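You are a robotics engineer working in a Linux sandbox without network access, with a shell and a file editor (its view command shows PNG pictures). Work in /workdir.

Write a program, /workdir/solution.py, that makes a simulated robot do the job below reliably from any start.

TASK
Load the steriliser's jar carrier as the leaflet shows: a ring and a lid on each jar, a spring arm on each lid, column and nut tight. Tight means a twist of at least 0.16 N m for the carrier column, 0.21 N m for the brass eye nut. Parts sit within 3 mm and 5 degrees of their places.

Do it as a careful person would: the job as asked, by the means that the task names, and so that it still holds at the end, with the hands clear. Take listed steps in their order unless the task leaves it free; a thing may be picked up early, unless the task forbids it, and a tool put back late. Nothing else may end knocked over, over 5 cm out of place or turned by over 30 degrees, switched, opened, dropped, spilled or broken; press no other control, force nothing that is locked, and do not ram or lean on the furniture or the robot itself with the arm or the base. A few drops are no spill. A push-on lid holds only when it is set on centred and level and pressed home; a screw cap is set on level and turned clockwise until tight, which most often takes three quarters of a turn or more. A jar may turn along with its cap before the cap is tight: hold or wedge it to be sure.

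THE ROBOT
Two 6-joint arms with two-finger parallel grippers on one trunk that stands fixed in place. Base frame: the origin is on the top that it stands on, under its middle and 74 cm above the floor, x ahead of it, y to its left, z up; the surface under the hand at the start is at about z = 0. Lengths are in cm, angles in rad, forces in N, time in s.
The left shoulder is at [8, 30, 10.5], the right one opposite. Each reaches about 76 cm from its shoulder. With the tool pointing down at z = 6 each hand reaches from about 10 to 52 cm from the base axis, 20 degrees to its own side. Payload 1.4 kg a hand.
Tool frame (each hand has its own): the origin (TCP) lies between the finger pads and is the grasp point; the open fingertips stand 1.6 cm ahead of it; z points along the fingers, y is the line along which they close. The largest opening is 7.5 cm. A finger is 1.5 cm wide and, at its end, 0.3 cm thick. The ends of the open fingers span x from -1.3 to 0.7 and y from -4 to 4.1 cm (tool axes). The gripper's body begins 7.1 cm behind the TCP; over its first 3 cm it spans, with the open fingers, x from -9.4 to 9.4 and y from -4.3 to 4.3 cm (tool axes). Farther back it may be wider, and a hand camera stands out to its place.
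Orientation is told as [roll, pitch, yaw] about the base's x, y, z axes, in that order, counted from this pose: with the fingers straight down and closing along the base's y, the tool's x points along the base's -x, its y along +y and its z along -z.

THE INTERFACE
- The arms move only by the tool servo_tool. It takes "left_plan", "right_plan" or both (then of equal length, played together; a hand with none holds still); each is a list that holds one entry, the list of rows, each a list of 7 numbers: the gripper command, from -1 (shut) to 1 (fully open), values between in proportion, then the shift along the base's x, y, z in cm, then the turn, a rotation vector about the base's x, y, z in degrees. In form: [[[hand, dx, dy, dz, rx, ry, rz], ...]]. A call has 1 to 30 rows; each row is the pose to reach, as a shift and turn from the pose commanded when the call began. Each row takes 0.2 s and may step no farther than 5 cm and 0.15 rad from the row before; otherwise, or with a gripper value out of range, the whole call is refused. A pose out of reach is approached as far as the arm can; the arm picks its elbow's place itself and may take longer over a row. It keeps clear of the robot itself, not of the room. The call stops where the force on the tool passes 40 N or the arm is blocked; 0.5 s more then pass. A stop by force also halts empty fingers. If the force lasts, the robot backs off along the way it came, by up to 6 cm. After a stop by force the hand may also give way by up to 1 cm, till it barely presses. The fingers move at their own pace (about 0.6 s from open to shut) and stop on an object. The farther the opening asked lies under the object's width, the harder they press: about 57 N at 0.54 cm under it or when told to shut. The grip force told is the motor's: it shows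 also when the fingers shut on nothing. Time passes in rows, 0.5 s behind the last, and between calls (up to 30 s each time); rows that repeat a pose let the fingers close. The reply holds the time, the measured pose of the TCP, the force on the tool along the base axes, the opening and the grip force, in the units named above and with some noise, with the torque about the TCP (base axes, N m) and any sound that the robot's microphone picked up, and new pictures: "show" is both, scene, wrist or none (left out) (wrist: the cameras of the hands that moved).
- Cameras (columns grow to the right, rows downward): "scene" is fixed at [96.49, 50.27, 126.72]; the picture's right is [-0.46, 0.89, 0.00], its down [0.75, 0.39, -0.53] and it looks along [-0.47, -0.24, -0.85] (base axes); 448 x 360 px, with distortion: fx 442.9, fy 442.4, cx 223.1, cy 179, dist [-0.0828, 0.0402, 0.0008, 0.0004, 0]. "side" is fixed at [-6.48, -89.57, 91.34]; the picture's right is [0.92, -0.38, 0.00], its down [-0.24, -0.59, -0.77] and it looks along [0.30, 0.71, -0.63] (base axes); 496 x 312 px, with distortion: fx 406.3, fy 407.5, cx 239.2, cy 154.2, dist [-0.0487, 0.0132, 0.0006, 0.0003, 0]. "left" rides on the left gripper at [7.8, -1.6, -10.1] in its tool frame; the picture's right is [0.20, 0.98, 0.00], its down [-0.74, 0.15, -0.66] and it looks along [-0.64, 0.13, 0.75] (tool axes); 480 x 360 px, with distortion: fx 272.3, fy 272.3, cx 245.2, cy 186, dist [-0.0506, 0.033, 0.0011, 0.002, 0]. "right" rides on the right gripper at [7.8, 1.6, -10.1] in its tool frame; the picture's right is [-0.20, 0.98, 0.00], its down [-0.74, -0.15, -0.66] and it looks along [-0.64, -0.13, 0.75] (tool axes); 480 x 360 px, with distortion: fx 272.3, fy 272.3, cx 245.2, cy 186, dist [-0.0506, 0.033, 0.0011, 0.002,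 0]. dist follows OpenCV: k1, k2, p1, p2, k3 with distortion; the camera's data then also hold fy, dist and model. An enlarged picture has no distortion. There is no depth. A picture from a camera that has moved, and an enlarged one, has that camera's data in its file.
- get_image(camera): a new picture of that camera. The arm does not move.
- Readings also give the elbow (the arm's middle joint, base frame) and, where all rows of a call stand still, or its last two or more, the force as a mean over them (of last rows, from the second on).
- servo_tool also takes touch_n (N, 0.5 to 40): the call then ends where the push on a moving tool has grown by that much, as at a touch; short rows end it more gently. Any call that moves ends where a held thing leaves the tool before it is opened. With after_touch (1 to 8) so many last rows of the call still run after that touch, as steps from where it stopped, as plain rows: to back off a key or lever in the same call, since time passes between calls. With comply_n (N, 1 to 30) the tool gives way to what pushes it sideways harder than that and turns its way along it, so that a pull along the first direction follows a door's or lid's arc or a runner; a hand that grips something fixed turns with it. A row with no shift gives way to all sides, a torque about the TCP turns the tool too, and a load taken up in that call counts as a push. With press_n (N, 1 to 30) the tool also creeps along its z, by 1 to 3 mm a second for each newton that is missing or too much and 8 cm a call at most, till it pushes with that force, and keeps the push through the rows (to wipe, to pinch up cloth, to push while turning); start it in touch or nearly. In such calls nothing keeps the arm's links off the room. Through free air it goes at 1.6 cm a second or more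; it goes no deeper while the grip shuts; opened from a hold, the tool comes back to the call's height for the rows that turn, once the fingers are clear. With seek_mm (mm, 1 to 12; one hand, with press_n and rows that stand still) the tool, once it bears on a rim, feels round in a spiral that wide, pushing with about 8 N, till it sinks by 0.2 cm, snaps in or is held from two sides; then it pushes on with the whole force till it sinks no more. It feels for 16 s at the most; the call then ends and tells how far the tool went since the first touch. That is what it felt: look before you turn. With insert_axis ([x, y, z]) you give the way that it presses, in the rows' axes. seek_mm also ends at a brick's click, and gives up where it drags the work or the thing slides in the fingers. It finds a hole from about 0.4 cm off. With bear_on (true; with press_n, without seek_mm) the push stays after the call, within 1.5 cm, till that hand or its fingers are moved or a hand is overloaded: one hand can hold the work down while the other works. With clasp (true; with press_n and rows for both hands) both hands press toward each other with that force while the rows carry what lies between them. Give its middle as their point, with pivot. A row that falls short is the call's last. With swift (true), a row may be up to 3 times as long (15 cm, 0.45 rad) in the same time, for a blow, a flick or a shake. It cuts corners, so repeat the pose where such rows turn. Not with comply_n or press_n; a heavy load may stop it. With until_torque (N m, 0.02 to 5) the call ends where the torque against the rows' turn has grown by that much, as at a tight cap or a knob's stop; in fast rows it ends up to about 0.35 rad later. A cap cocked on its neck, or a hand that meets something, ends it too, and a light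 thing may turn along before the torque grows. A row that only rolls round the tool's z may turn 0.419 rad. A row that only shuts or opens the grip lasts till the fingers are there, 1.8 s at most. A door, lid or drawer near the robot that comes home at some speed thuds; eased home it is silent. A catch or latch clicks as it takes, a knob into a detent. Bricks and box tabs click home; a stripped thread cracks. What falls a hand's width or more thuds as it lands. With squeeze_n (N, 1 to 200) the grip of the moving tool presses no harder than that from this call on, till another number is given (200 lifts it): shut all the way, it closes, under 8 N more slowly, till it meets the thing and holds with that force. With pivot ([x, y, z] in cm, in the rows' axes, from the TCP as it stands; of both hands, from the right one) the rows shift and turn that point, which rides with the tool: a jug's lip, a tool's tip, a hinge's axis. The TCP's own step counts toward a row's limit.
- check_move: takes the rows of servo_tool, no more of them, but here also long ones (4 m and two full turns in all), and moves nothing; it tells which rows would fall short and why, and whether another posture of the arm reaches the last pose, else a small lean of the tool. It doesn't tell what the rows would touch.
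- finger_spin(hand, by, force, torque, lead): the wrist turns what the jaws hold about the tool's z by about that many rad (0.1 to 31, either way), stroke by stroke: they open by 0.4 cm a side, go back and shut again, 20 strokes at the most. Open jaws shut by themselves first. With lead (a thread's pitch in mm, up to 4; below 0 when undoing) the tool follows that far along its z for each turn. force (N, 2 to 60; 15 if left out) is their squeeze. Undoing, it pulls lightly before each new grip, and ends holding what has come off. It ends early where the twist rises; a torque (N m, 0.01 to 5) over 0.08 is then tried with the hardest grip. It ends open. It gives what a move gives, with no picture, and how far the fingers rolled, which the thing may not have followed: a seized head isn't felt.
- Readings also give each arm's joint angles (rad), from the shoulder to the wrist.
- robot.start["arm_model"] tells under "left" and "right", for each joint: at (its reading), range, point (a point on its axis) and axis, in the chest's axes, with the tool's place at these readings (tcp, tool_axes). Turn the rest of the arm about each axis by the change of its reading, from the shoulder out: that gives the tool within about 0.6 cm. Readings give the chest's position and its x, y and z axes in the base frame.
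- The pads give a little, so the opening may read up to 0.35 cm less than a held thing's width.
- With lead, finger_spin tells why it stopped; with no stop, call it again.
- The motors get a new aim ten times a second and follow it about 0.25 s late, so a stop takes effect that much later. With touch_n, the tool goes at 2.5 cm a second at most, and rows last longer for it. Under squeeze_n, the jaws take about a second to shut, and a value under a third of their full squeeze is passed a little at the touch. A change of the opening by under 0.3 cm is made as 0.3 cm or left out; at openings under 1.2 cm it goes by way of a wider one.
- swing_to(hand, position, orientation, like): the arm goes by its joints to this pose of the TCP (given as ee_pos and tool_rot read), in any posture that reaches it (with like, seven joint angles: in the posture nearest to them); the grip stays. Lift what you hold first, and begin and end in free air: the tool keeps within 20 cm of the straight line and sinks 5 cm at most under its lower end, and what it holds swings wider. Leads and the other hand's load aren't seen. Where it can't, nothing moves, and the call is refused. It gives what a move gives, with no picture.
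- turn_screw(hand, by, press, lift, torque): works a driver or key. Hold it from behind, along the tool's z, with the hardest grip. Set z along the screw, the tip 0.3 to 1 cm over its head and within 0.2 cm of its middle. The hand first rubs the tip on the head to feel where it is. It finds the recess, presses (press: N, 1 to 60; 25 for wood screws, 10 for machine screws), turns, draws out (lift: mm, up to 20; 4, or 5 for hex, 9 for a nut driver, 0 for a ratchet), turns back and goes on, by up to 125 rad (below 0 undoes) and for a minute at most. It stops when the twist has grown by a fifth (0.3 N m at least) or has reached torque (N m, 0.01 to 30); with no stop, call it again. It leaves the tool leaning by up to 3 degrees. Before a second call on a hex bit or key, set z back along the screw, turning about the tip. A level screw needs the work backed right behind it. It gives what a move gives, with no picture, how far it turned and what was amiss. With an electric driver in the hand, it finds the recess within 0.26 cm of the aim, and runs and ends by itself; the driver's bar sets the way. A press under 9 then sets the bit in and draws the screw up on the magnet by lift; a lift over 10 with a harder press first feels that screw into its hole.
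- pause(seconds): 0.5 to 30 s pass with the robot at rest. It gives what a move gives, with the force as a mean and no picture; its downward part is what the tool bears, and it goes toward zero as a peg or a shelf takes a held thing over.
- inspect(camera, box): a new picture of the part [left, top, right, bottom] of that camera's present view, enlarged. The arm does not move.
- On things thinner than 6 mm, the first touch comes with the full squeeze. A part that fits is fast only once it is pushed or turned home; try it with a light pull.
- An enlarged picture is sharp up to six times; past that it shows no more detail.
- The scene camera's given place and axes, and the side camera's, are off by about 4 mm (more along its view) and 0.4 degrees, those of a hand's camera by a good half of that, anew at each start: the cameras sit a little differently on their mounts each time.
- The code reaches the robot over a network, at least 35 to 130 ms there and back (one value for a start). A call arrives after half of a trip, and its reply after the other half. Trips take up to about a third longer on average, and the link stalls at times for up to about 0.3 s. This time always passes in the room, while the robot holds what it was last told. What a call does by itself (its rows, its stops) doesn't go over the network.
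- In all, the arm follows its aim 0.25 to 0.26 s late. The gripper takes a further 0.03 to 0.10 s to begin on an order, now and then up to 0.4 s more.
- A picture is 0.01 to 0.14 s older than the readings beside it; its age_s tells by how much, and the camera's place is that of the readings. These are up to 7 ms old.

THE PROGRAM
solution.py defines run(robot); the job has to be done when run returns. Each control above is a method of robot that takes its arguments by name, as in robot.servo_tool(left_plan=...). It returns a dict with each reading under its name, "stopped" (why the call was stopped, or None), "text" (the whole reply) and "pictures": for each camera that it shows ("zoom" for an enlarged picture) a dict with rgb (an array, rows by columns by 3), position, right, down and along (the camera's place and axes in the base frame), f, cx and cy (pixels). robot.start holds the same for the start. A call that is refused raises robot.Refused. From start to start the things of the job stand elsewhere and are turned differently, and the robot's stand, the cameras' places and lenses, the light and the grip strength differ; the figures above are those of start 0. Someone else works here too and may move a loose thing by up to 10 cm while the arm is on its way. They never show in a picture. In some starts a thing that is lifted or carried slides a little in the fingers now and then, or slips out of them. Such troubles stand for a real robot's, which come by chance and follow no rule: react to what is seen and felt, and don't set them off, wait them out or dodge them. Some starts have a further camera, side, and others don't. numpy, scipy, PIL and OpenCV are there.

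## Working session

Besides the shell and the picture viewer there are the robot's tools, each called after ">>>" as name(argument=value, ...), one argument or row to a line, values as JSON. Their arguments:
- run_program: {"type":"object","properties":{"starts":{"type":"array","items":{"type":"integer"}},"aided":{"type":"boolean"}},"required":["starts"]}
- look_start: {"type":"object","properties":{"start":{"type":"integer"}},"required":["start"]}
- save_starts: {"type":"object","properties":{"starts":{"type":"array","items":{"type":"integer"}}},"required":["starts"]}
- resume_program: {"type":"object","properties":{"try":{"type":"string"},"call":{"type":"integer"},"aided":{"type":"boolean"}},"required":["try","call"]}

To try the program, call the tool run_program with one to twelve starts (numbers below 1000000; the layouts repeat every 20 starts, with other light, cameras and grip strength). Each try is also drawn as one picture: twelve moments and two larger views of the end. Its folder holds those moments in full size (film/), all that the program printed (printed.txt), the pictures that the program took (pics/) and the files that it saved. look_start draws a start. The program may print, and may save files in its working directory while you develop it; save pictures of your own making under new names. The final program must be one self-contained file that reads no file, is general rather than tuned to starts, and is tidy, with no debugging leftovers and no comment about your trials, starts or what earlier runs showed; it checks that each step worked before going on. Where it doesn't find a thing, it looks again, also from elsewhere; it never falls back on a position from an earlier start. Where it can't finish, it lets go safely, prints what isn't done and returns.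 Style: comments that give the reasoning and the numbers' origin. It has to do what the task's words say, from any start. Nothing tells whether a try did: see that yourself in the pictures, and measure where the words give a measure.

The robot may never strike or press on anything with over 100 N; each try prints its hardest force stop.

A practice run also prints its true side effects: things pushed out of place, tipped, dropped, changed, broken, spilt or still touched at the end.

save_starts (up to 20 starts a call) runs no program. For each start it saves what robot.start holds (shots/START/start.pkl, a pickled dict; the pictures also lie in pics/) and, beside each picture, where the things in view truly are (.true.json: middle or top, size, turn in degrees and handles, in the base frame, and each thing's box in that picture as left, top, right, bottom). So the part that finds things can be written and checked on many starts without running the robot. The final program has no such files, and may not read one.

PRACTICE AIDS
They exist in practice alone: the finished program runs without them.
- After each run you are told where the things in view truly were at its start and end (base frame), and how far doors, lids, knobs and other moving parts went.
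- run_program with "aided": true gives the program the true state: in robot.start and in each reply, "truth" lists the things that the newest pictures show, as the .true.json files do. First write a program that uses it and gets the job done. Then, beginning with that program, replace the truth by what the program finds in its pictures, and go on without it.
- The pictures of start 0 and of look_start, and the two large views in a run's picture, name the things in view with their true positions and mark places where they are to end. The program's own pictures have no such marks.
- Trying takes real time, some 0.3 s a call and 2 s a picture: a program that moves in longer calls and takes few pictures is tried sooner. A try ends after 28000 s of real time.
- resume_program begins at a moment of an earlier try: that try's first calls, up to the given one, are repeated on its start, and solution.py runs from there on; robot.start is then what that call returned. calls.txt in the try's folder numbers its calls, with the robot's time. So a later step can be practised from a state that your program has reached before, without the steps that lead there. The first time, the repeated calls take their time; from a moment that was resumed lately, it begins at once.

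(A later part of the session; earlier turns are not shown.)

```bash
cd /workdir; cat src/e_parts.py
```

```text
# ---------------------------------------------------------------- the parts

def edges(points, tangents, first, second, crease):
    """Samples of a shape's edges: point, tangent, the normals of the two faces, and whether it
    shows anywhere (a crease) or only on the outline."""
    columns = np.broadcast_arrays(*(np.asarray(a, float) for a in (points, tangents, first, second)))
    table = np.concatenate(columns, -1).reshape(-1, 12)
    return np.c_[table, np.full(len(table), crease)]


def rim(radius, height, first, second, crease=False, count=48):
    """A round edge between two faces, whose normals are given as (outward, upward)."""
    out = circle(1, 0, count)
    return edges(out * radius + Z * height, cross(Z, out),
                 out * first[0] + Z * first[1], out * second[0] + Z * second[1], crease)


def wall(radius, low, high, rows, sides=48, crease=False):
    """The upright edges of a prism; with many sides, the outline of a cylinder."""
    out = circle(1, 0, sides)
    heights = np.linspace(low, high, 2 * rows + 1)[1::2, None, None]
    half = rot(Z * np.pi / sides)
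    return edges(out * radius + Z * heights, Z, out @ half, out @ half.T, crease)


def bar(start, end, first, second, count, crease=False):
    start, end = np.array(start, float), np.array(end, float)
    return edges(np.linspace(start, end, 2 * count + 1)[1::2], unit(end - start), first, second, crease)


def moved(table, pose):
    vectors = table[:, :12].reshape(-1, 4, 3) @ pose[:3, :3].T
    vectors[:, 0] += pose[:3, 3]
    return np.c_[vectors.reshape(-1, 12), table[:, 12]]


def repeated(table, times):
    return np.concatenate([moved(table, frame(rotation=rot(Z * 2 * np.pi * i / times))) for i in range(times)])


OUT, IN, UP, UNDER = (1, 0), (-1, 0), (0, 1), (0, -1)


class Part:
    """A thing on the table. Its pose has the origin in the middle of its foot and z along its axis.

    The sizes were measured in enlarged pictures."""
    name, radius, height = "", 0.0, 0.0
    weight = 0.0  # N, from how far the wrist sags under it
    tint = (0, 0, 0)  # the mix of log red, green and blue that is higher inside the outline than round it
    outline = details = np.empty((0, 13))
    count, level = 1, 0.0  # how many there are, and how high over the table their colour shows best
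    sure = 0.22  # its edges agree at least this well with a picture of it, and half as well with bare ground
    # How it is taken: across this width with this force, the fingertips reaching down to
    # `tips` above its foot, and the pads' middle, `inset` behind the tips, on its axis.
    width = squeeze = tips = inset = 0.0
    spare = 2.2  # how much wider the fingers open
    offsets = (0.0,)  # how far the TCP lies beside its axis, along the line of closing
    waists = ()  # where along it it is taken if it lies on its side, the best first
    totter = 0.0  # from this tilt it rights itself when it is stood up: well under its tipping angle
    base = 0.0  # the radius of what it then stands on
    thread = tight = 0.0  # how far over its seat its thread takes hold, and the twist (N m) that is asked for
    twist = 0.7  # how much a radian about its axis counts, in cm

    def __init__(self, pose):
        self.pose = pose

    @property
    def solids(self):
        """Cylinders (radius, from, to) that contain it."""
        return [(self.radius, 0, self.height)]

    @property
    def middle(self):
        return place(self.pose, Z * self.height / 2)

    @property
    def bulk(self):
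        """The middle of its main body."""
        return place(self.pose, Z * np.mean(self.solids[0][1:]))

    @property
    def axis(self):
        return self.pose[:3, 2]

    @property
    def hull(self):
        return np.concatenate([circle(radius, height, 12) for radius, *ends in self.solids for height in ends])

    @property
    def surround(self):
        """Points that frame it with a margin of 1.2 cm."""
        offsets = place(self.pose, self.hull) - self.middle
        return self.middle + offsets + 1.2 * unit(offsets)

    def distance(self, points):
        local, gaps = place(inverse(self.pose), points), []
        for radius, low, high in self.solids:
            beyond = np.stack([norm(local[..., :2]) - radius, np.abs(local[..., 2] - (low + high) / 2) - (high - low) / 2], -1)
            gaps.append(norm(np.maximum(beyond, 0)) + np.minimum(beyond.max(-1), 0))
        return np.min(gaps, 0)

    @staticmethod
    def coloured(red, yellow, light):
        """Whether pixels have its colour, given as log(R / G), log(G / B) and log brightness, against the plate's grey.

        The limits lie halfway to the colours of the table (0.3, 0.35) and of the mats (-0.22, -0.15)."""
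        raise NotImplementedError

    @classmethod
    def covers(cls, x, y):
        """Its shape from above."""
        return np.hypot(x, y) < cls.radius - 0.2

    @classmethod
    def attitudes(cls):
        """How it may stand: level, or with one side on the edge of a mat; or it lies."""
        tilts = [(0, 1), (14, 6)] + [(90, 12)] * bool(cls.waists)
        return [rot(heading(2 * np.pi * i / count) * tilt * DEG) for tilt, count in tilts for i in range(count)]

    @property
    def lies(self):
        return self.axis[2] < 0.7

    @staticmethod
    def tool_at(height, azimuth, lean):
        """The tool leans about the line along which the fingers close, so that they still meet the part squarely."""
        return frame(Z * height, rot(Z * azimuth) @ rot(-Y * lean) @ DOWN)

    def grip(self, azimuth, lean, offset=0.0):
        # A fingertip is 1.4 cm wide, so its corner dips by 0.7 cm times the sine of the lean.
        height = self.tips + self.inset * np.cos(lean) + 0.7 * np.sin(lean)
        return self.tool_at(height, azimuth, lean) @ frame([0, offset, self.inset - 1.6])

    def grips(self):
        """The ways to take it: what speaks against each, and the tool's pose in the part's axes."""
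        if not self.lies:
            return [(lean / 25 + (lean / 40) ** 2, self.grip(azimuth * DEG, lean * DEG, offset))
                    for lean in range(0, 51, 10) for azimuth in range(0, 360, 15) for offset in self.offsets]
        # The tips reach 0.9 cm past a lying part's axis; less where a finger would meet the table or a mat's edge.
        down = bearing(-Z @ self.pose[:3, :3])
        return [(abs(roll) / 30 + rank / 2 + 6 * (0.9 - past) ** 2,
                 self.tool_at(waist, down + roll * DEG + np.pi * (lean < 0), lean * DEG) @ frame((past - 1.6) * Z))
                for rank, waist in enumerate(self.waists) for roll in (0, 12, -12, 24, -24) for past in (0.9, 0.6, 0.3)
                for size in (40, 45, 50, 55, 60, 75, 90, 105, 120, 135) for lean in (size, -size)]


class Plate(Part):
    name, radius, height, tint, sure = "carrier base", 10.0, 2.0, (-1, 0, 1), 0.28
    cups = np.array([[4.55, 4.55, PLATE_TOP], [-4.55, 4.55, PLATE_TOP], [-4.55, -4.55, PLATE_TOP], [4.55, -4.55, PLATE_TOP]])
    outline = rim(radius, PLATE_TOP, OUT, UP, True, 96)


class Jar(Part):
    name, radius, height, weight, tint = "jar", 2.7, 7.0, 1.2, (1, -1, 0)
    width, squeeze, tips, inset, waists = 5.4, 25, 3.3, 1.4, (4.6,)
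    shoulder, neck = 6.0, 2.0
    solids = [(radius, 0, shoulder), (neck, shoulder, height)]
    # The outline is the filling's. From over 60 degrees above, its wall hides behind the mirroring glass.
    outline = np.r_[rim(2.33, 0.5, (0.87, -0.5), UNDER), wall(2.33, 0.5, 4.8, 10), rim(2.33, 4.8, (0.87, -0.5), UP)]
    details = np.r_[rim(2.7, 0.15, OUT, UNDER), wall(2.7, 0, shoulder, 14), rim(2.7, shoulder, OUT, UP),
                    rim(neck, 7.0, OUT, UP), wall(neck, shoulder, 7.0, 3)]
    count, level = 4, 3.3

    @staticmethod
    def coloured(red, yellow, light):
        return red - yellow > 0.35


class Ring(Part):
    name, radius, height, tint = "ring", 2.8, 0.3, (1.0, 0, -0.7)
    width, squeeze, tips, inset, spare, sure = 0.7, 12, -0.15, 0.5, 1.3, 0.45
    hole = 2.1
    offsets = (2.42, -2.42)  # it is taken by its wall, so that it stays round and level
    outline = np.r_[rim(2.8, 0, OUT, UNDER), rim(2.8, 0.3, OUT, UP), rim(2.1, 0, IN, UNDER), rim(2.1, 0.3, IN, UP)]
    count, level = 4, 1.8

    @staticmethod
    def coloured(red, yellow, light):
        return (red > 0.44) & (yellow > 0.3) & (yellow - red < 0.2)

    @classmethod
    def covers(cls, x, y):
        return np.abs(np.hypot(x, y) - 2.45) < 0.35


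class Holder(Part):
    """What a part lies ready on: two bars under a ring, a peg under the spring.

    The fingertips may brush it, so it counts a little lower than it is."""
    radius = 3.6

    def __init__(self, part):
        super().__init__(frame(flat(part.middle)))
        self.height = min(part.pose[2, 3], part.level) - 0.3


class Lid(Part):
    name, radius, height, weight, tint = "lid", 2.7, 1.3, 0.3, (-1.5, 3, -1.5)
    width, squeeze, tips, inset = 5.4, 15, 0.1, 0.45
    outline = np.r_[rim(2.7, 0, OUT, UNDER), rim(2.7, 1.04, OUT, UP)]
    details = np.r_[rim(2.13, 0.8, OUT, UP, True), rim(2.3, 0, OUT, UNDER), rim(1.31, 1.22, OUT, UP, True, 24)]
    count, level = 4, 1.5

    @staticmethod
    def coloured(red, yellow, light):
        return (yellow - red > 0.16) & (red < 0.08)


class Spring(Part):
    name, radius, height, weight, tint = "spring", 7.45, 1.4, 0.5, (0, -0.4, -0.6)
    width, squeeze, tips, inset, twist = 2.8, 30, 0.45, 0.5, 6.0
    solids = [(radius, 0, 0.28), (1.4, 0, height)]
    outline = repeated(np.r_[bar((1.9, 0.56, 0.28), (5.4, 0.56, 0.28), Y, Z, 8),
                             bar((1.9, -0.56, 0.28), (5.4, -0.56, 0.28), -Y, Z, 8),
                             bar((1.9, 0.56, 0), (5.4, 0.56, 0), Y, -Z, 8),
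                             bar((1.9, -0.56, 0), (5.4, -0.56, 0), -Y, -Z, 8),
                             moved(np.r_[rim(1.07, 0.28, OUT, UP, count=18), rim(1.07, 0, OUT, UNDER, count=18)],
                                   frame(6.4 * X))], 4)
    details = np.r_[rim(1.4, 1.4, OUT, UP, True, 32), rim(0.44, 1.4, IN, UP, True, 16)]
    level = 1.3

    @staticmethod
    def coloured(red, yellow, light):
        return (np.hypot(red - 0.04, yellow) < 0.14) & (light < -0.4)

    @classmethod
    def covers(cls, x, y):
        return (np.minimum(np.abs(x), np.abs(y)) < 0.7) & (np.hypot(x, y) < cls.radius)

    @classmethod
    def attitudes(cls):
        return [rot(Z * angle * DEG) for angle in range(0, 90, 9)]


class Column(Part):
    name, radius, height, weight = "column", 1.45, 10.6, 2.0
    width, squeeze, tips, inset, spare, waists = 2.85, 35, 4.0, 1.4, 1.7, (5.2, 3.4, 1.4)
    thread, tight = 0.3, 0.16
    body = 6.6
    solids = [(radius, 0, body), (0.3, body, height)]
    details = np.r_[wall(1.443, 0, body, 14, 6, True),
                    repeated(bar((1.25, -0.72, 0), (1.25, 0.72, 0), X, -Z, 5, True), 6),
                    repeated(bar((1.25, -0.72, body), (1.25, 0.72, body), X, Z, 5, True), 6),
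                    wall(0.3, body + 0.8, 10.5, 10), rim(0.3, 10.6, OUT, UP, count=12)]
    level = 1.9

    @staticmethod
    def coloured(red, yellow, light):
        return (np.hypot(red - 0.02, yellow - 0.02) < 0.12) & (light > -0.7)

    @classmethod
    def covers(cls, x, y):
        return (np.abs(x) < cls.body / 2) & (np.abs(y) < 1.25)

    @classmethod
    def attitudes(cls):
        return [rot(Z * angle * DEG) @ rot(Y * np.pi / 2) @ rot(Z * spin * DEG)
                for angle in range(0, 360, 15) for spin in (0, 30)] + [np.eye(3), rot(Z * 30 * DEG)]


class Stud(Part):
    """The top of the column's stud, which still shows when the carrier is loaded."""
    name, radius, height = "column's stud", 0.3, 1.4
    details = np.r_[wall(radius, 0, height, 10), rim(radius, height, OUT, UP, True, 16)]


class Nut(Part):
    name, radius, height, weight, tint = "eye nut", 1.45, 4.4, 0.8, (0, 1, -1)
    width, squeeze, tips, inset, spare, waists = 2.8, 30, 0.35, 0.8, 1.7, (1.25,)
    base, totter, thread, tight = 0.98, 12 * DEG, 0.3, 0.21
    eye = 3.18
    outline = np.r_[rim(0.98, 0, OUT, UNDER, count=24), rim(1.4, 0.47, OUT, UNDER, count=32), wall(1.4, 0.47, 1.68, 5),
                    rim(1.4, 1.68, OUT, (0.6, 0.8), count=32),
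                    moved(np.concatenate([rim(1.02 + 0.2 * np.cos(a), 0.2 * np.sin(a), heading(a - np.pi / 16),
                                              heading(a + np.pi / 16), count=32) for a in np.arange(16) * np.pi / 8]),
                          frame(eye * Z, rot(X * np.pi / 2)))]
    level = 1.8

    @staticmethod
    def coloured(red, yellow, light):
        return (yellow > 0.55) & (yellow - red > 0.2)

    @classmethod
    def attitudes(cls):
        return ([rot(Z * angle * DEG) @ rot(Y * np.pi / 2) @ rot(Z * spin * DEG)
                 for angle in range(0, 360, 20) for spin in (0, 45, 90, 135)]
                + [rot(Z * angle * DEG) for angle in range(0, 180, 30)])


class Seat:
    """A part's place on the plate: where its foot belongs, and how much higher it rests if it misses."""

    def __init__(self, plate, kind, spot, rim_height, under=None):
        self.plate, self.kind, self.spot, self.rim, self.under = plate, kind, np.array(spot), rim_height, under
        self.part = None
        self.shift = np.zeros(3)  # how far the part under it is from where the plate puts it

    @property
    def pose(self):
        """Level, with x toward a cup."""
        pose = self.plate.pose @ frame(self.spot, rot(Z * np.pi / 4))
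        return along(pose, Z, pose[:3, 3] + self.shift)

    def home(self, pose):
        """The seated pose that is nearest to a part's."""
        return same_way(self.pose, pose) if self.kind is Spring else along(pose, Z, self.pose[:3, 3])

    def off(self, part):
        return part.middle - place(self.pose, Z * (part.height / 2 + part.thread))

    def holds(self, part):
        """Whether a part is down in its seat, which leaves it under 2 mm of play.

        One that has missed lies higher, and aslant or well to the side; the limits allow for the pictures' error."""
        off, turn = self.off(part), rotvec(part.pose @ inverse(self.home(part.pose)))
        return norm(flat(off)) < 0.45 and abs(off[2]) < 0.45 and norm(flat(turn)) < 5 * DEG and abs(turn[2]) < 3.5 * DEG

    def poses(self, grip):
        """The poses in which a part that is held with this grip may be put on."""
        if self.kind is Ring:
            return np.array([self.hooked(grip, direction * DEG) for direction in range(0, 360, 15)])
        return self.pose @ spins(4 if self.kind is Spring else 24)

    def hooked(self, grip, direction, gap=0.3, above=0.2):
        """A ring's pose with its free side dipped round the jar's neck, `gap` off it.

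        The inner finger does not fit between ring and neck and has to stay `above` the mouth.
        At 15 degrees the free side then hangs just over the shoulder."""
        pinch = unit(flat(place(grip, 1.1 * Z)))
        ring = frame(rotation=rot(Z * direction) @ rot(-Y * 15 * DEG) @ rot(-Z * bearing(pinch)))
        free_side = flat(place(ring, -Ring.hole * pinch + Z * Ring.height / 2))
        lowest = place(ring @ grip, list(itertools.product((-0.7, 0.7), (-0.7, 0.7), [1.6])))[:, 2].min()
        return shifted(ring, self.pose[:3, 3] - heading(direction) * (Jar.neck + gap) - free_side
                       + Z * (self.rim + above - lowest))
```

```bash
cd /workdir; cat src/g_room.py src/j_scout.py src/l_run.py
```

```text
# ---------------------------------------------------------------- getting about

MAT_TOP = 0.8
TALLEST = 8.5  # a jar that stands askew on a mat


class Ground:
    """The table from above, in cells of 0.5 cm: the mats, tall things (leaflet, cloth), and clear ground."""
    step = 0.5
    points = np.stack(np.broadcast_arrays(np.arange(-10, 72, step)[:, None], np.arange(-50, 88, step), 0.0), -1)

    def __init__(self, mats, tall, clear):
        self.to_mat, self.to_tall, self.to_clear = map(self.distances, (mats, tall, clear))

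    def distances(self, region):
        """For each cell the distance to a region, counted below zero inside it."""
        outside = lambda mask: np.minimum(cv2.distanceTransform(mask.astype(np.uint8), cv2.DIST_L2, 5), 200)
        return self.step * (outside(~region) - outside(region))

    def at(self, field, points):
        cells = ((points[..., :2] - self.points[0, 0, :2]) / self.step).round().astype(int)
        cells = np.clip(cells, 0, np.array(field.shape) - 1)
        return field[cells[..., 0], cells[..., 1]]

    def height(self, points):
        return MAT_TOP * (self.at(self.to_mat, points) < 0)

    def distance(self, points):
        beside, above = self.at(self.to_mat, points), points[..., 2] - MAT_TOP
        to_mat = np.hypot(np.maximum(beside, 0), np.maximum(above, 0)) + np.minimum(np.maximum(beside, above), 0)
        return np.minimum(points[..., 2], to_mat)


class Room:
    """What is known to stand on the table, and ways for the arms that keep clear of it."""

    def __init__(self, arms):
        self.arms, self.parts = arms, []
        self.ground = None
        self.unknown = TALLEST  # while a part is missing from the map, anything this high may stand anywhere

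    def clearance(self, arm, poses, balls, skip=None, arms=True):
        """For each pose of an arm's tool, the least gap between these balls and anything else."""
        points = np.einsum("pij,bj->pbi", np.array(poses)[:, :3], np.c_[balls[:, :3], np.ones(len(balls))])
        gaps = [norm(points[..., :2]) - 5, points[..., 2] - self.unknown]  # the first is the robot's pole
        if self.ground is not None:
            # Tall things are mapped with all that they hide, so they are shunned but forbid nothing.
            to_tall = self.ground.at(self.ground.to_tall, points) - balls[:, 3]
            gaps += [self.ground.distance(points), np.maximum(to_tall, 0.9 + 0.06 * np.maximum(to_tall, -9)) + balls[:, 3]]
        low, high = points.min((0, 1)), points.max((0, 1))
        gaps += [part.distance(points) for part in self.parts
                 if part is not skip and norm(part.middle - np.clip(part.middle, low, high)) < part.radius + 10]
        for other in self.arms:
            # The robot's own guard stops an arm well before it meets the other one.
            gaps.append(norm(points - other.foot - Z * np.clip(points[..., 2:], 0, 11)) - (5.5 if other is arm else 12))
            if arms and other is not arm:
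                pose, joints, _ = other.true_chain(other.q)
                line = np.r_[joints[1:], [pose[:3, 3]]]
                gaps.append(cKDTree(np.linspace(line[:-1], line[1:], 5).reshape(-1, 3)).query(points)[0] - 12)
        return (np.min(gaps, 0) - balls[:, 3]).min(1)

    def awkwardness(self, arm, tools, part, width, rise=2.5, slack=0.0):
        """What speaks against taking or leaving a part at each of these tool poses; infinite if it can't be done.

        The slack (cm) eases the limits, so that a plan is not given up for the scatter of one more look."""
        leeway = np.min([arm.leeway(drawn_back(tools, *way)) for way in ((0, 0), (3, 0.5), (0, rise))], 0)
        costs, reached = np.full(len(tools), np.inf), leeway > 0.06 - slack / 10
        if reached.any():
            balls, tools = hand_balls(width), tools[reached]
            tips = balls[:, 2] > -1  # these are meant to come close to the ground
            hand = np.minimum(*(self.clearance(arm, drawn_back(tools, back), balls[~tips], part, False) for back in (0, 3)))
            fingers = self.clearance(arm, tools, balls[tips], part, False)
            cost = (np.maximum(2 - hand, 0) ** 2 + 2 * np.maximum(0.8 - fingers, 0) ** 2
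                    + 4 * np.maximum(0.35 - leeway[reached], 0))
            costs[reached] = np.where((hand + slack > 0.3) & (fingers + slack > -0.25), cost, np.inf)
        return costs

    @staticmethod
    def escapes(arm, q):
        """Postures that lead away from one: back along the fingers, and up, leaning outward as far as it takes."""
        pose = arm.true_chain(q)[0]
        outward = flat(pose[:3, 3] - arm.foot)
        leans = [rot(cross(unit(outward), Z) * lean * DEG) @ pose[:3, :3] for lean in (0, 8, 16, 25, 35, -10, -20)]
        choices = [[drawn_back(pose, back)] for back in (3, 7)]
        for height, reach in itertools.product((0, 10, 14, 18, 22), {norm(outward), np.clip(norm(outward), 24, 33)}):
            position = arm.foot + reach * unit(outward) + Z * max(height, pose[2, 3] + 2.5)
            if height == 0 or height > pose[2, 3] + 4:
                choices.append([frame(position, lean) for lean in leans])
        found = []
        for poses in map(np.array, choices):
            found += [arm.solve(goal, q) for goal in poses[arm.leeway(poses) > 0.04][:1]]
        return [q for q in found if q is not None]

    def route(self, arm, goal):
        """Joint angles along a short way to a posture, with 2 cm to everything if that can be; None if there is none."""
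        nodes = np.array([arm.q, goal, *self.escapes(arm, arm.q), *self.escapes(arm, goal)])
        ends = np.array([arm.true_chain(q)[0] for q in nodes[:2]])
        end_gaps = self.clearance(arm, ends, arm.balls, arm.held)
        # About how far (cm) the hand moves; the last term keeps the number of corners down.
        costs = norm((nodes[:, None] - nodes) * [36, 30, 24, 15, 12, 12]) + 1
        checked = {}
        while True:
            lengths, toward = dijkstra(costs, indices=1, return_predecessors=True)
            if np.isinf(lengths[0]):
                return None
            legs = [(0, toward[0])]
            while legs[-1][1] != 1:
                legs.append((legs[-1][1], toward[legs[-1][1]]))
            if all(leg in checked for leg in legs):
                return [q for leg in legs for q in checked[leg]]
            for a, b in set(legs) - set(checked):
                path = np.linspace(nodes[a], nodes[b], int(costs[a, b] / 2.5) + 2)
                poses = np.array([arm.true_chain(q)[0] for q in path])
                gaps = self.clearance(arm, poses, arm.balls, arm.held)
                # Next to either end the way needs no more room than that end has.
                near = np.min(end_gaps + 0.3 * norm(poses[:, None, :3, 3] - ends[:, :3, 3]), 1)
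                checked[a, b], checked[b, a] = path[1:], path[-2::-1]
                costs[a, b] = costs[b, a] = (np.inf if np.any(gaps < np.minimum(0.3, near - 0.4)) else
                                             costs[a, b] + 25 * np.maximum(np.minimum(2, near) - gaps, 0).sum())

    def travel(self, arm, goal):
        """Go to these joint angles; tells whether there was a way."""
        for _ in range(3):
            path = self.route(arm, goal)
            if path is None:
                return False
            arm.follow(path)
            if np.abs(arm.q - goal).max() < 0.12:
                return True
        return False


# ---------------------------------------------------------------- looking

class Scout:
    """Finds out, with the hands' cameras, where the hands and the parts truly are."""

    def __init__(self, robot):
        self.arms = self.left, self.right = Arm(robot, "left"), Arm(robot, "right")
        self.room = Room(self.arms)
        self.plate, self.loaded = None, []
        self.random = np.random.default_rng(0)  # makes a second look or attempt differ from the first
        self.parked = set()

    def go(self, arm, *poses):
        """Go to the first of these poses that there is a way to."""
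        self.parked.discard(arm)
        for q in map(arm.posture, poses):
            if q is not None and self.room.travel(arm, q):
                return
        raise Failed(f"the {arm.side} arm finds no way to {poses[0][:3, 3].round()}")

    def park(self, arm):
        if arm not in self.parked:
            self.go(arm, arm.leaning(arm.foot + 24 * heading(np.sign(arm.foot[1]) * 65 * DEG) + 20 * Z, 15 * DEG))
            self.parked.add(arm)

    def make_way(self, arm):
        """Get the other arm out of this one's way."""
        self.park(self.left if arm is self.right else self.right)
        self.parked.discard(arm)

    # -- calibration

    def spot_plate(self):
        """Look round with the left hand till the plate is found; gives its rough middle."""
        arm = self.left
        for (reach, height), direction in itertools.product(((20, 17), (32, 15)), (-20, 15, -50, 45)):
            outward = heading(direction * DEG)
            self.go(arm, arm.leaning(arm.foot + reach * outward + height * Z, 8 * DEG))
            found = find_plate(arm.look(), arm.tip + 10 * outward, 26)
            if found is not None:
                return flat(found[:3, 3])
        raise Failed("the carrier base was not found")

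    def calibration_postures(self, arm, middle, count):
        """Postures that show the plate and differ as much as they can, in an order that makes short ways."""
        found, outward = [], rot(Z * bearing(middle - arm.foot))
        for _ in range(1500):
            lean, side, roll, distance = self.random.uniform([-15, -35, -112, 24], [35, 35, 112, 42])
            tool = outward @ rot(-Y * lean * DEG) @ rot(X * side * DEG) @ rot(Z * roll * DEG) @ DOWN
            sight = tool @ arm.eye[:3, :3] @ unit(np.array([0, -0.25, 1]))  # above the fingertips
            pose = frame(middle - distance * sight - tool @ arm.eye[:3, 3], tool)
            # The leaflet stands beyond the plate; near the foot the hand would meet its own arm.
            reach = norm(flat(place(pose, HAND[:, :3]) - arm.foot))
            if (sight[2] < -0.6 and 13 < reach.min() and reach.max() < max(42, norm(middle - arm.foot) - 8)
                    and self.room.clearance(arm, [pose], hand_balls(OPENING))[0] > 2):
                q = arm.posture(pose)
                found += [] if q is None else [q]
            if len(found) > 6 * count:
                break
        chosen = found[:1]
        while len(chosen) < min(count, len(found)):
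            chosen.append(max(found, key=lambda q: norm(np.array(chosen) - q).min()))
        return sorted(chosen, key=lambda q: q[5])

    def calibrate_arm(self, arm, middle, count, plate=None):
        """Learn an arm's errors, and its camera's white, from the plate. Gives the plate's pose,
        or None if the views don't agree within 1 mm, as when the plate was moved meanwhile."""
        views, greys = [], []
        for q in self.calibration_postures(arm, middle, count):
            if self.room.travel(arm, q):
                view = arm.look(middle + circle(Plate.radius + 1, PLATE_TOP))
                view.plate = find_plate(view, middle, 15)
                if view.plate is not None:
                    pixels = view.pixels(place(view.plate, np.r_[circle(3, PLATE_TOP), circle(8, PLATE_TOP)]))
                    greys.append(hues(view.sample(view.rgb, pixels))[view.sees(pixels)])
                    views.append(view)
        if len(views) <= count / 2:
            return None
        plate, misfit = calibrate(arm, views, plate)
        arm.grey = np.median(np.concatenate(greys), 0)
        return plate if misfit < 0.1 else None

    def calibrate_arms(self):
        for _ in range(4):
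            pose = self.calibrate_arm(self.left, self.spot_plate(), 12)
            self.park(self.left)
            if pose is None:
                continue
            self.make_way(self.right)
            agreed = self.calibrate_arm(self.right, pose[:3, 3], 8, pose) is not None
            self.make_way(self.left)
            # The plate ties the two arms together only if it has stayed where it was.
            if agreed and norm(self.spot_plate() - flat(pose[:3, 3])) < 1:
                self.plate = Plate(pose)
                self.room.parts.append(self.plate)
                return
        raise Failed("the arms could not be calibrated on the carrier base")

    # -- looking round

    def lookouts(self, arm):
        """Tool poses to look from: above everything on the table, and too near the foot to meet the leaflet."""
        side = np.sign(arm.foot[1])
        tools = np.array([arm.leaning(arm.foot + reach * heading(side * direction * DEG) + Z * height, lean * DEG, roll * DEG)
                          for direction, reach, (height, lean), roll in itertools.product(
                              range(-75, 121, 15), (17, 24, 31, 38), ((15, 0), (19, 15), (23, 30)), (0, 55, -55, 105, -105))])
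        tools = tools[arm.leeway(tools) > 0.05]
        tools = tools[[norm(flat(place(tool, HAND[:, :3]) - arm.foot)).max() < 42 for tool in tools]]
        return tools[self.room.clearance(arm, tools, arm.balls, arm.held) > 2]

    def scan(self, arm, points, most):
        """Views that show each of these points about three times, picked greedily."""
        self.make_way(arm)
        if not arm.held:
            arm.open_to(OPENING)
        tools, chosen, seen = self.lookouts(arm), [], np.zeros(len(points))
        # Beyond 7 pixels a cm a view shows no more of the parts' shapes.
        worth = np.array([np.minimum(arm.sharpness(tool, points) / 7, 1) * self.random.uniform(0.85, 1) for tool in tools])
        while len(chosen) < min(most, len(tools)):
            gains = np.sum(np.exp(-seen / 1.5) - np.exp(-(seen + worth) / 1.5), 1)
            if gains.max() < 0.01 * len(points):
                break
            chosen.append(arm.posture(tools[gains.argmax()]))
            seen += worth[gains.argmax()]
            worth[gains.argmax()] = 0
        chosen = [q for q in chosen if q is not None]
        while chosen:
            q = chosen.pop(int(np.argmin([norm(q - arm.q) for q in chosen])))
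            if self.room.travel(arm, q):
                yield arm.look()

    def nearest_arm(self, point):
        return min(self.arms, key=lambda arm: norm(point - arm.foot))

    def look_down(self, arm, part):
        """Go to a lookout, near by if it can be, that shows a part well."""
        self.make_way(arm)
        tools = self.lookouts(arm)
        rim = part.bulk + circle(part.radius + 1, 0, 8)
        worth = (np.array([arm.sharpness(tool, rim).min() for tool in tools]) * self.random.uniform(0.9, 1, len(tools))
                 - 0.5 * norm(arm.postures(tools) - arm.q))
        self.go(arm, *tools[np.argsort(-worth)[:3]])

    def confirm(self, part, views):
        """Take an enlarged picture of a part that was made out from afar, and settle how it lies."""
        arm = self.nearest_arm(part.middle)
        self.look_down(arm, part)
        part.pose, score = identify(type(part), part.bulk, views + [arm.look(part.surround)])
        return score > 0.75 * part.sure

    def missing(self, kind):
        return kind.count - sum(isinstance(part, kind) for part in self.room.parts)

    def make_out(self, views, kinds, lifts=(0,)):
        """Enter the missing parts that the views show into the room."""
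        found = [part for kind in kinds if self.missing(kind)
                 for part in detect(kind, views, self.room, self.missing(kind), kind.level + np.array(lifts))]
        for part in sorted(found, key=lambda part: -part.middle[1]):
            if self.confirm(part, views):
                self.room.parts.append(part)

    def survey(self):
        """Look over the whole table, from new places each time, until every part is found."""
        views = []
        for _ in range(3):
            self.room.unknown = max(self.room.unknown, TALLEST)
            for arm, (low, high) in ((self.left, (12, 80)), (self.right, (-42, 20))):
                points = np.array(list(itertools.product(range(0, 67, 3), range(low, high, 3), [2.0])))
                views += self.scan(arm, points[np.abs(norm(flat(points - arm.foot)) - 37.5) < 26.5], 10)
            if not self.loaded:
                self.room.ground = map_ground(views, self.plate, np.array([arm.foot for arm in self.arms]))
            self.make_out(views, KINDS)
            if not any(map(self.missing, KINDS)):
                break
        self.room.unknown = 0.0

    def search(self, part):
        """Find a part again that was moved or has slipped: first round its last place, then everywhere."""
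        arm = self.left if self.left.held else self.nearest_arm(part.middle)
        around = flat(part.middle) + 2 * Z + np.concatenate([circle(radius, 0, 4 * radius) for radius in (2, 6, 10, 14)])
        if part is self.plate:
            self.room.unknown = max([TALLEST] + [place(each.pose, each.hull)[:, 2].max() for each in self.loaded])
            for view in itertools.chain(*(self.scan(self.left, around, 4) for _ in range(2))):
                if self.move_plate(follow_plate(view, part.pose, 12)):
                    self.room.unknown = 0.0
                    return
            raise Failed("the carrier base was not found again")
        self.room.parts.remove(part)
        self.room.unknown = TALLEST
        # It may have come down on the jars, if any are in the carrier.
        lifts = (0, Jar.shoulder) if self.loaded and norm(flat(part.middle - self.plate.middle)) < 14 else (0,)
        self.make_out(list(self.scan(arm, around, 5)), [type(part)], lifts)
        if self.missing(type(part)):
            self.survey()
        self.room.unknown = 0.0

    # -- close looks

    def observe(self, arm, part, shift=0.5, tilt=0.1):
        """Fit a part, expected within this shift (cm) and tilt, to an enlarged picture; tells whether it shows."""
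        kind, views, middle = type(part), [arm.look(part.surround)], frame(Z * part.height / 2)
        pose, score = fit_edges(kind, part.pose, views, [shift] * 3 + [tilt] * 3)
        # It may lie farther off than one fit reaches; such a fit has to be clearly the better one.
        steps = np.diag([1, 1, 1, 0.25, 0.25, 0.4])
        starts = [nudged(part.pose @ middle, step) @ inverse(middle) for step in np.r_[steps, -steps]]
        other, rival = best_fit(kind, starts, views, [0.7] * 3 + [0.15] * 3)
        if rival > max(1.2 * score, part.sure):
            pose, score = other, rival
        if score > 0.7 * part.sure:
            part.pose = pose
        return score > 0.7 * part.sure

    def examine(self, arm, part):
        if not self.observe(arm, part):
            raise Lost(part)

    def observe_held(self, arm):
        """See how the part sits in the fingers now; it may have slid."""
        arm.held.pose = arm.pose @ arm.hold
        self.observe(arm, arm.held, 0.2, 0.07)
        arm.hold = inverse(arm.pose) @ arm.held.pose

    def observe_plate(self, arm):
        """Follow the plate's pose; tells whether enough of it shows."""
        view = arm.look(self.plate.pose[:3, 3] + circle(Plate.radius + 0.5, PLATE_TOP))
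        return self.move_plate(follow_plate(view, self.plate.pose, 1.5))

    def observe_seat(self, arm, seat):
        """Find a seat by the plate and by the part under it, which has a millimetre of play.

        Where the jars hide the plate, that part alone has to do."""
        play, part = 0.1 if self.observe_plate(arm) else 0.5, seat.under
        seat.shift = np.zeros(3)
        if part is not None:
            pose, score = fit_edges(type(part), part.pose, [arm.look(part.surround)], [play / 2] * 3 + [0.003] * 3,
                                    (0.1 + play, 0.2, 0.15, 0.1, 0.06))
            if score > part.sure:
                shift = place(pose, part.height * Z) - place(part.pose, part.height * Z)
                seat.shift = unit(shift) * min(norm(shift), play)
                return
        if play > 0.1:
            raise Lost(self.plate)

    def move_plate(self, pose):
        """Take over a new pose of the plate, if there is one, for all that is on it too."""
        if pose is not None:
            change = pose @ inverse(self.plate.pose)
            for part in (self.plate, *self.loaded):
                part.pose = change @ part.pose
        return pose is not None


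def run(robot):
    job = Job(robot)
    try:
        job.calibrate_arms()
        job.survey()
        job.load()
        print("The carrier is loaded.")
    except (Failed, robot.Refused) as failure:
        print(f"Not done: {failure}. On the carrier so far: {[part.name for part in job.loaded]}")
    for step in (job.empty_hands, *(lambda arm=arm: job.park(arm) for arm in job.arms)):
        try:
            step()
        except (Failed, robot.Refused) as failure:
            print(f"Not tidied up: {failure}")
```

```bash
cd /workdir; cat dev/lg.sh dev/mk.sh dev/trace.py dev/hook.py; ls; ls tries 2>/dev/null | tail -20
```

```text
# lg.sh run from-pattern n [edge]
f=$(ls -d /workdir/runs/$1*|tail -1)/log.txt
if [ -n "$4" ]; then cat $f; else grep -v "      edge" $f; fi | sed -n "/$2/,\$p" | head -${3:-40} | sed 's/  */ /g; s/\[ /[/g; s/ \]/]/g; s/true tilt/tt/; s/0\.\([0-9]\)/.\1/g' | cut -c1-190
#!/bin/bash
# usage: mk.sh [extra files]  : src/*.py + hook + extras
cd /workdir; cat src/*.py dev/hook.py "$@" > solution.py; python3 -c "import ast;ast.parse(open('solution.py').read())"

LOGF=open('log.txt','a',buffering=1); JOB=[None]
def log(*a):
    r=JOB[0].robot if JOB[0] else None
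    print('#%d v%d'%(r.n if r else 0,VIEWS[0]),*a,file=LOGF)
def traced(cls,name,before=None,after=None):
    f=getattr(cls,name)
    def g(s,*a,**k):
        x=before(s,*a,**k) if before else None
        try: r=f(s,*a,**k)
        except Failed as e:
            if not getattr(e,'logged',0): log('!!',name,type(e).__name__,e); e.logged=1
            raise
        if after: after(s,x,r,*a,**k)
        return r
    setattr(cls,name,g)
def near_truth(job,part):
    if not TRUTH[0] or not hasattr(job,'W'): return ''
    c=[t for t in TRUTH[0] if [k for n,k in KNAMES.items() if n in t['name']][0] is type(part)]
    if not c: return ''
    t=min(c,key=lambda t:norm(place(job.W,np.array(t['centre']))-part.middle))
    return 'err %s true tilt %s'%(part.middle-place(job.W,np.array(t['centre'])),t.get('tilt'))
SC=[0]; _fe=fit_edges
def tilt(p): return between(p.axis,Z)/DEG
def obs_after(s,x,r,arm,part,*a):
    sc=agreement(type(part),part.pose,[LAST[0]])
    log('   see',part.name,'held' if part is arm.held else '',r,'%.2f'%sc,'moved',part.middle-x[0],'%.1fdeg'%(between(part.axis,x[1])/DEG),'tilt %.1f'%tilt(part),near_truth(s,part))
LAST=[None]; _l3=Arm.look
def _look3(s,*a,**k): LAST[0]=_l3(s,*a,**k); return LAST[0]
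Arm.look=_look3
traced(Scout,'observe',lambda s,arm,part,*a:(part.middle,part.axis),obs_after)
traced(Scout,'observe_seat',None,lambda s,x,r,a,seat:seat.under and log('   under',seat.shift,'%.2f'%agreement(type(seat.under),shifted(seat.under.pose,seat.shift),[LAST[0]]),near_truth(s,type(seat.under)(shifted(seat.under.pose,seat.shift))) if type(seat.under) is not Stud else ''))
GOAL=[None]
def open_after(s,x,r,width,*a,**k):
    if width==0: log('    shut w',s.width,'gf',s.reply[s.side+'_finger_force'],'miss',s.tip-GOAL[0][:3,3] if GOAL[0] is not None else '','F',x,s.force,'dt %.1f'%(s.reply['clock']-T0[0]))
T0=[0]
def open_before(s,*a,**k): T0[0]=s.reply['clock']; return s.force
traced(Arm,'open_to',open_before,open_after)
traced(Job,'nudge',lambda s,seat,p:log(' NUDGE',seat.off(p),p.axis))
traced(Scout,'observe_plate',lambda s,a:s.plate.pose,lambda s,x,r,a:log('   plate',r,s.plate.pose[:3,3]-x[:3,3],'%.1fdeg'%(rotvec(s.plate.pose@inverse(x))[2]/DEG),'%.2f'%agreement(Plate,s.plate.pose,[LAST[0]])))
traced(Scout,'confirm',lambda s,p,v:p.middle,lambda s,x,r,p,v:log('  confirm',p.name,r,'%.2f'%agreement(type(p),p.pose,[LAST[0]]),p.middle,'moved %.1f'%norm(p.middle-x),'tilt %.1f'%tilt(p),near_truth(s,p)))
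traced(Scout,'calibrate_arm',None,lambda s,x,r,a,*k:log('calibrated',a.side,r is not None and r[:3,3]))
traced(Scout,'search',lambda s,p:log('SEARCH',p.name,p.middle))
traced(Scout,'survey',lambda s:log('SURVEY'))
traced(Job,'take',lambda s,a,p,g:log(' take',a.side,p.name,p.middle,'lean %.0f'%(between(-g[:3,2],Z)/DEG),'tool z',(p.pose@g)[:3,2]),lambda s,x,r,a,p,g:log('  took',a.held is not None,'w',a.width,a.held and a.hold[:3,3]-inverse(g)[:3,3]))
traced(Job,'set_down',lambda s,a,g:log(' set down',a.held.name))
traced(Job,'line_up',None,lambda s,x,r,a,seat:r or log('  line_up FAILED'))
for n in('lower','hook'): traced(Job,n,lambda s,a,seat:log(' put',seat.kind.name),lambda s,x,r,a,seat:log('  lowered',r,place(a.pose,a.hold[:3,3])-seat.pose[:3,3],a.force))
_holds=Seat.holds
HL=[0]
def holds(s,p): HL[0]=(s.off(p),rotvec(p.pose@inverse(s.home(p.pose)))/DEG); return _holds(s,p)
Seat.holds=holds
def chk(s,x,r,seat,p): log(' check',p.name,seat.part is p,'off',*HL[0])
traced(Job,'check',None,chk)
TZ=[]
_rd=Job.run_down
def rd(arm,tools):
    TZ.clear(); r=_rd(arm,tools); log('  stroke',len(tools),r,np.array(TZ),[(t['yaw'],t['centre'][2]) for t in TRUTH[0] or [] if re.search('base|column|nut|spring',t['name'])]); return r
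Job.run_down=staticmethod(rd)
traced(Job,'tighten',lambda *a:TZ.clear(),lambda s,x,r,a,p:log('  tighten',r,np.array(TZ),a.force,[(t['yaw'],t['centre'][2]) for t in TRUTH[0] or [] if re.search('base|column|nut|spring',t['name'])]))
traced(Arm,'line',None,lambda s,x,r,*a,**k:TZ.append(s.torque[2]))
def edge_after(s,x,r,goal,point=np.zeros(3),*a,**k):
    GOAL[0]=goal; log('      edge',((place(s.pose,point)-place(goal,point))*10).round(1),'z %.2f'%place(s.pose,point)[2],s.force)
traced(Arm,'edge_to',None,edge_after)
_fill=Job.fill
def fill(s,seat):
    s.step=getattr(s,'step',0)+1; s.filled=getattr(s,'filled',[])
    if s.step<=len(s.filled): return s.filled[s.step-1]
    if s.step>LAST_STEP[0]: raise Failed('dev stop')
    save(s); log('FILL',s.step,seat.kind.name,'t=%s'%s.left.reply.get('clock')); r=_fill(s,seat); s.filled.append(r); return r
Job.fill=fill; LAST_STEP=[99]
def make(robot):
    job=JOB[0]=_Job(robot); job.robot=robot; return job
_Job=Job
def cal_after(s,x,r):
    if TRUTH[0] and things('base'): s.W=true_frame(s,TRUTH[0])
traced(Scout,'calibrate_arms',None,cal_after)
_run=run; _init=Scout.__init__
def init(s,robot): _init(s,robot); s.robot=robot; JOB[0]=s
Scout.__init__=init
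def final(robot):
    r=robot.get_image(camera='scene')
    if JOB[0].plate is not None: snap(robot,'end',JOB[0].plate.middle+4*Z,26)
def run(robot):
    robot=_R(robot); TRUTH[0]=robot.start.get('truth'); _run(robot); final(robot)
def resume(robot,path):
    job=JOB[0]=load(robot,path); job.step=0; return job


# ======================= dev only
import pickle, time, os, re
np.set_printoptions(precision=2, suppress=True, linewidth=220)
VIEWS=[0]; TRUTH=[None]; TAG=['']
_look=Arm.look
class _R:
    def __init__(s,robot): s.__dict__['r']=robot; s.__dict__['n']=0
    def __getattr__(s,k):
        f=getattr(s.r,k)
        if k in('start','Refused'): return f
        def g(**kw):
            r=f(**kw); s.__dict__['n']+=1
            if r.get('truth') is not None: TRUTH[0]=r['truth']
            if r.get('stopped'): log('   [%s stopped: %s]'%(k,r['stopped']))
            if k=='servo_tool' and re.search('short|reach|itself|clear|ound|thud|crack|click',r['text']): log('   [call %d text: %s]'%(s.n,' '.join(l for l in r['text'].split('\n') if not re.match('(left_|right_|clock|chest|truth)',l))[:400]))
            return r
        return g
def _look2(self,*a,**k):
    v=_look(self,*a,**k); VIEWS[0]+=1
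    d={k:x for k,x in v.__dict__.items() if k in('focal','centre','pose','size','q','on_tool','tool','grey')}
    d.update(png=cv2.imencode('.png',v.rgb)[1],free=cv2.imencode('.png',v.free)[1],side=self.side,width=self.width,truth=TRUTH[0],tag=TAG[0],call=getattr(self.robot,'n',0),errors=self.errors,tool=self.pose,mount=self.mount,told=self.told)
    pickle.dump(d,open('views_%03d.pkl'%VIEWS[0],'wb')); v.n=VIEWS[0]
    return v
Arm.look=_look2
def things(name,r=None): return [t for t in (r or TRUTH[0]) if name in t['name']]
def show(a,tag=''):
    T=a.pose; print(tag,'#%d'%a.robot.n,'t',a.reply.get('clock'),'tip',T[:3,3],'z',T[:3,2],'F',a.force,'T',a.torque,'w',a.width,'gf',a.reply[a.side+'_finger_force'])
def snap(robot,name,P,w=14,cam='scene'):
    v=View(robot.start['pictures'][cam]); u=v.pixels(np.array(P,float)); s=w*v.focal[0]/norm(v.pose[:3,3]-P)
    s=max(s,v.size[0]/6); sz=np.array([s,s*v.size[1]/v.size[0]]); c=np.clip(u-sz/2,0,v.size-sz)
    r=robot.inspect(camera=cam,box=[int(x) for x in (*c,*(c+sz))]); cv2.imwrite(name+'.png',r['pictures']['zoom']['rgb'][:,:,::-1]); return r
def jgo(a,q,**k):
    n=int(np.abs(q-a.q).max()/0.1)+1
    return a.follow([a.q+(q-a.q)*(i+1)/n for i in range(n)],**k)

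KNAMES={'base':Plate,'cherry':Jar,'jar ring':Ring,'jar lid':Lid,'spring':Spring,'column':Column,'nut':Nut}
def true_frame(job,T):
    """base frame -> calibrated frame, through the plate"""
    b=things('base',T)[0]; P=frame([*b['centre'][:2],0],rot(Z*b['yaw']*DEG))
    return same_way(job.plate.pose,P)@inverse(P)

def save(job,tag=''):
    arms=(job.left,job.right); r=job.robot; keep=[(a.robot,a.reply) for a in arms]
    job.robot=None
    for a in arms: a.robot=None; a.reply={k:v for k,v in a.reply.items() if k!='pictures'}
    import io
    class P(pickle.Pickler):
        def persistent_id(s,o): return o.__name__ if isinstance(o,type) and globals().get(o.__name__) is o and o.__module__==Job.__module__ else None
    f=open('state_%04d.pkl'%r.n,'wb'); P(f).dump((job,r.start,r.n,TRUTH[0])); f.close()
    job.robot=r
    for a,(x,y) in zip(arms,keep): a.robot,a.reply=x,y
def load(robot,path):
    class U(pickle.Unpickler):
        def persistent_load(s,n): return globals()[n]
    job,start,n,TRUTH[0]=U(open(path,'rb')).load()
    robot.__dict__['start']=start; robot.__dict__['n']=n; job.robot=job.left.robot=job.right.robot=robot
    return job
bak
dev
pics
runs
shots
solution.py
src
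start0
v
```

```bash
cd /workdir; ls runs | tail -8; bash dev/lg.sh 035_start40 "FILL 6" 150 | cut -c1-170
```

```text
034_start36
034_start37
035_start38
035_start39
035_start40
035_start42
035_start43
035_start44
#407 v107 FILL 6 ring t=794.7
#407 v107 take left ring [27.15 -6.37 1.75] lean 0 tool z [.01 -.01 -1.]
#410 v108 see ring True .86 moved [.05 .04 .02] .4deg tilt .5 err [.03 -.05 -.02] tt 0
#412 v109 see ring True .85 moved [-0. 0. .01] .2deg tilt .5 err [.03 -.05 -.02] tt 0
#417 v109 shut w .63 gf 33.4 miss [.26 .08 .13] F [-1.5 1. -.4] [-.9 .7 .4] dt 2.1
#419 v110 see ring held True .85 moved [.2 .02 -.04] 2.0deg tilt 2.0 err [-.06 -.13 -.07] tt 1
#419 v110 took True w .63 [-.11 .1 .14]
#419 v110 put ring
#423 v111 plate True [.05 .01 -.03] .2deg .57
#424 v112 under [-.06 -0. -.01] .47 err [.03 -.1 -.01] tt 0
#425 v113 see ring held True .81 moved [.01 -.14 -.02] .2deg tilt 14.6 err [.01 -.04 -.11] tt 15
#431 v113 lowered True [.02 -.03 .63] [0. .6 .2]
#435 v114 plate True [.02 .07 -.01] .1deg .64
#436 v115 see ring True .82 moved [.09 -.02 -.06] .7deg tilt .7 err [.01 -.02 -.12] tt 0
#436 v115 check ring True off [.05 -.1 -.04] [.48 -.47 0.]
#436 v115 FILL 7 ring t=843.3
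#436 v115 take left ring [36.04 -6.56 1.89] lean 10 tool z [.03 -.18 -.98]
#439 v116 see ring True .87 moved [.15 .22 -.09] 1.1deg tilt .6 err [.02 -.08 -.01] tt 0
#441 v117 see ring True .87 moved [.01 -.02 .05] .2deg tilt .6 err [.03 -.1 .04] tt 0
#446 v117 shut w .55 gf 12.5 miss [-.24 .17 -.07] F [-2.6 3.5 -.7] [-2. 2.3 .4] dt 2.2
#448 v118 see ring held True .87 moved [-.07 .15 -.22] 3.0deg tilt 3.1 err [-0. -.06 .06] tt 3
#448 v118 took True w .59 [-.11 -.03 .11]
#448 v118 put ring
#451 v119 plate True [.04 -.05 .03] -.2deg .43
#452 v120 under [-.05 -0. -.01] .38 err [.19 .07 -0.] tt 0
#453 v121 see ring held True .77 moved [-.05 -.1 -.03] .2deg tilt 14.9 err [.11 .04 -.11] tt 16
#459 v121 lowered True [.05 -.08 .9] [0. .7 .4]
#463 v122 plate True [.03 .09 -.01] .2deg .47
#464 v123 see ring True .76 moved [.1 -.02 -.04] .6deg tilt .6 err [.09 .06 -.09] tt 0
#464 v123 check ring True off [.08 -.12 -.03] [.59 -.02 -0.]
#464 v123 FILL 8 ring t=884.5
#464 v123 take left ring [27.14 -15.88 1.73] lean 20 tool z [.01 -.33 -.94]
#467 v124 see ring True .86 moved [.06 .11 .13] 1.3deg tilt .5 err [.01 .01 .07] tt 0
#473 v125 see ring True .84 moved [.04 -.04 .05] .1deg tilt .6 err [.04 -.03 .12] tt 0
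#478 v125 shut w .0 gf 42.1 miss [.09 -.14 .87] F [-.2 -.2 .6] [.8 .1 .3] dt 2.2
#481 v125 !! take Lost the ring is not where it was
#481 v125 SEARCH ring [27.24 -15.81 1.92]
#498 v131 confirm ring True .88 [27.22 -15.81 1.57] moved .1 tilt 1.0 err [.02 -.02 -.23] tt 0
#498 v131 take left ring [27.22 -15.81 1.57] lean 20 tool z [.08 -.32 -.95]
#504 v132 see ring True .86 moved [.03 -0. .32] 1.6deg tilt .6 err [.05 -.03 .09] tt 0
#507 v133 see ring True .86 moved [-.01 -0. .02] .0deg tilt .6 err [.04 -.03 .11] tt 0
#512 v133 shut w .48 gf 13.5 miss [.05 -.05 .14] F [-2. 4.1 -1.7] [-.2 .1 -.3] dt 2.5
#513 v133 !! line Lost the ring is not where it was
#513 v133 SEARCH ring [27.55 -15.86 3.99]
#531 v139 confirm ring False .04 [37.21 12.01 1.95] moved .3 tilt 13.1 err [3.31 -4.22 -5.05] tt 0
#531 v139 SURVEY
#579 v160 confirm ring True .57 [37.08 1.18 .62] moved .5 tilt 2.7 err [.16 .04 -.38] tt 180
#579 v160 take left ring [37.08 1.18 .62] lean 0 tool z [.05 -.01 -1.]
#582 v161 see ring True .79 moved [-.12 -.08 .24] 2.4deg tilt 1.0 err [.04 -.04 -.14] tt 180
#584 v162 see ring True .77 moved [-.04 -.07 -.01] .3deg tilt 1.0 err [0. -.11 -.15] tt 180
#589 v162 shut w .59 gf 13.2 miss [.01 .16 .14] F [-3.1 .4 1.8] [-1.3 1.2 .8] dt 2.2
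#591 v163 see ring held True .83 moved [.05 .14 -0.] .7deg tilt 1.6 err [.07 -.01 -.06] tt 179
#591 v163 took True w .59 [.06 -.01 .16]
#591 v163 put ring
#594 v164 plate True [-.14 -.12 0.] -.2deg .53
#595 v165 under [-.02 -0. -.01] .49 err [-.04 -.11 0.] tt 0
#596 v166 see ring held True .82 moved [.05 -.01 -0.] .5deg tilt 14.5 err [-.03 -.06 -.04] tt 165
#602 v166 lowered True [.17 -.04 .72] [.9 -.2 1.1]
#606 v167 plate True [.03 .06 .03] .1deg .54
#607 v168 see ring True .79 moved [.18 -.06 -.03] .5deg tilt .5 err [.03 .03 -.08] tt 180
#607 v168 check ring True off [.15 -.11 -.04] [.33 -.32 -0.]
#607 v168 FILL 9 ring t=1168.2
#607 v168 take left ring [27.14 -25.41 1.63] lean 30 tool z [.38 -.37 -.85]
#610 v169 see ring True .86 moved [-.05 .12 .3] 1.4deg tilt .5 err [-.14 -.01 .13] tt 0
#612 v170 see ring True .86 moved [-.03 .02 .01] .0deg tilt .5 err [-.17 .01 .13] tt 0
#617 v170 shut w .0 gf 12.1 miss [.08 -.08 .36] F [-1.1 .8 1.4] [.6 -2.1 2.] dt 2.0
#620 v170 !! take Lost the ring is not where it was
#620 v170 SEARCH ring [27.05 -25.28 1.93]
#636 v176 confirm ring True .88 [27.37 -25.14 1.72] moved .0 tilt .4 err [-.05 -.16 -.08] tt 0
#636 v176 take left ring [27.37 -25.14 1.72] lean 40 tool z [.33 -.55 -.77]
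#641 v177 see ring True .84 moved [-.2 .03 .2] .6deg tilt .4 err [-.24 -.13 .12] tt 0
#643 v178 see ring True .81 moved [.03 .04 -.03] .1deg tilt .5 err [-.21 -.1 .1] tt 0
#648 v178 shut w .48 gf 13.9 miss [.02 -.14 .26] F [-.5 .6 .5] [-2.3 5.2 .1] dt 2.1
#649 v178 !! line Lost the ring is not where it was
#649 v178 SEARCH ring [27.25 -25.19 3.44]
#666 v184 confirm ring False .03 [37.18 12.11 2.07] moved .3 tilt 14.9 err [3.28 -4.13 -4.93] tt 0
#666 v184 SURVEY
#761 v225 confirm ring False .01 [37.84 15.93 2.44] moved .3 tilt 17.8 err [3.94 -.31 -4.56] tt 0
#804 v245 SURVEY
#855 v266 confirm ring True .10 [34.62 16.35 5.36] moved 2.7 tilt 8.5 err [.72 .11 -1.64] tt 0
```

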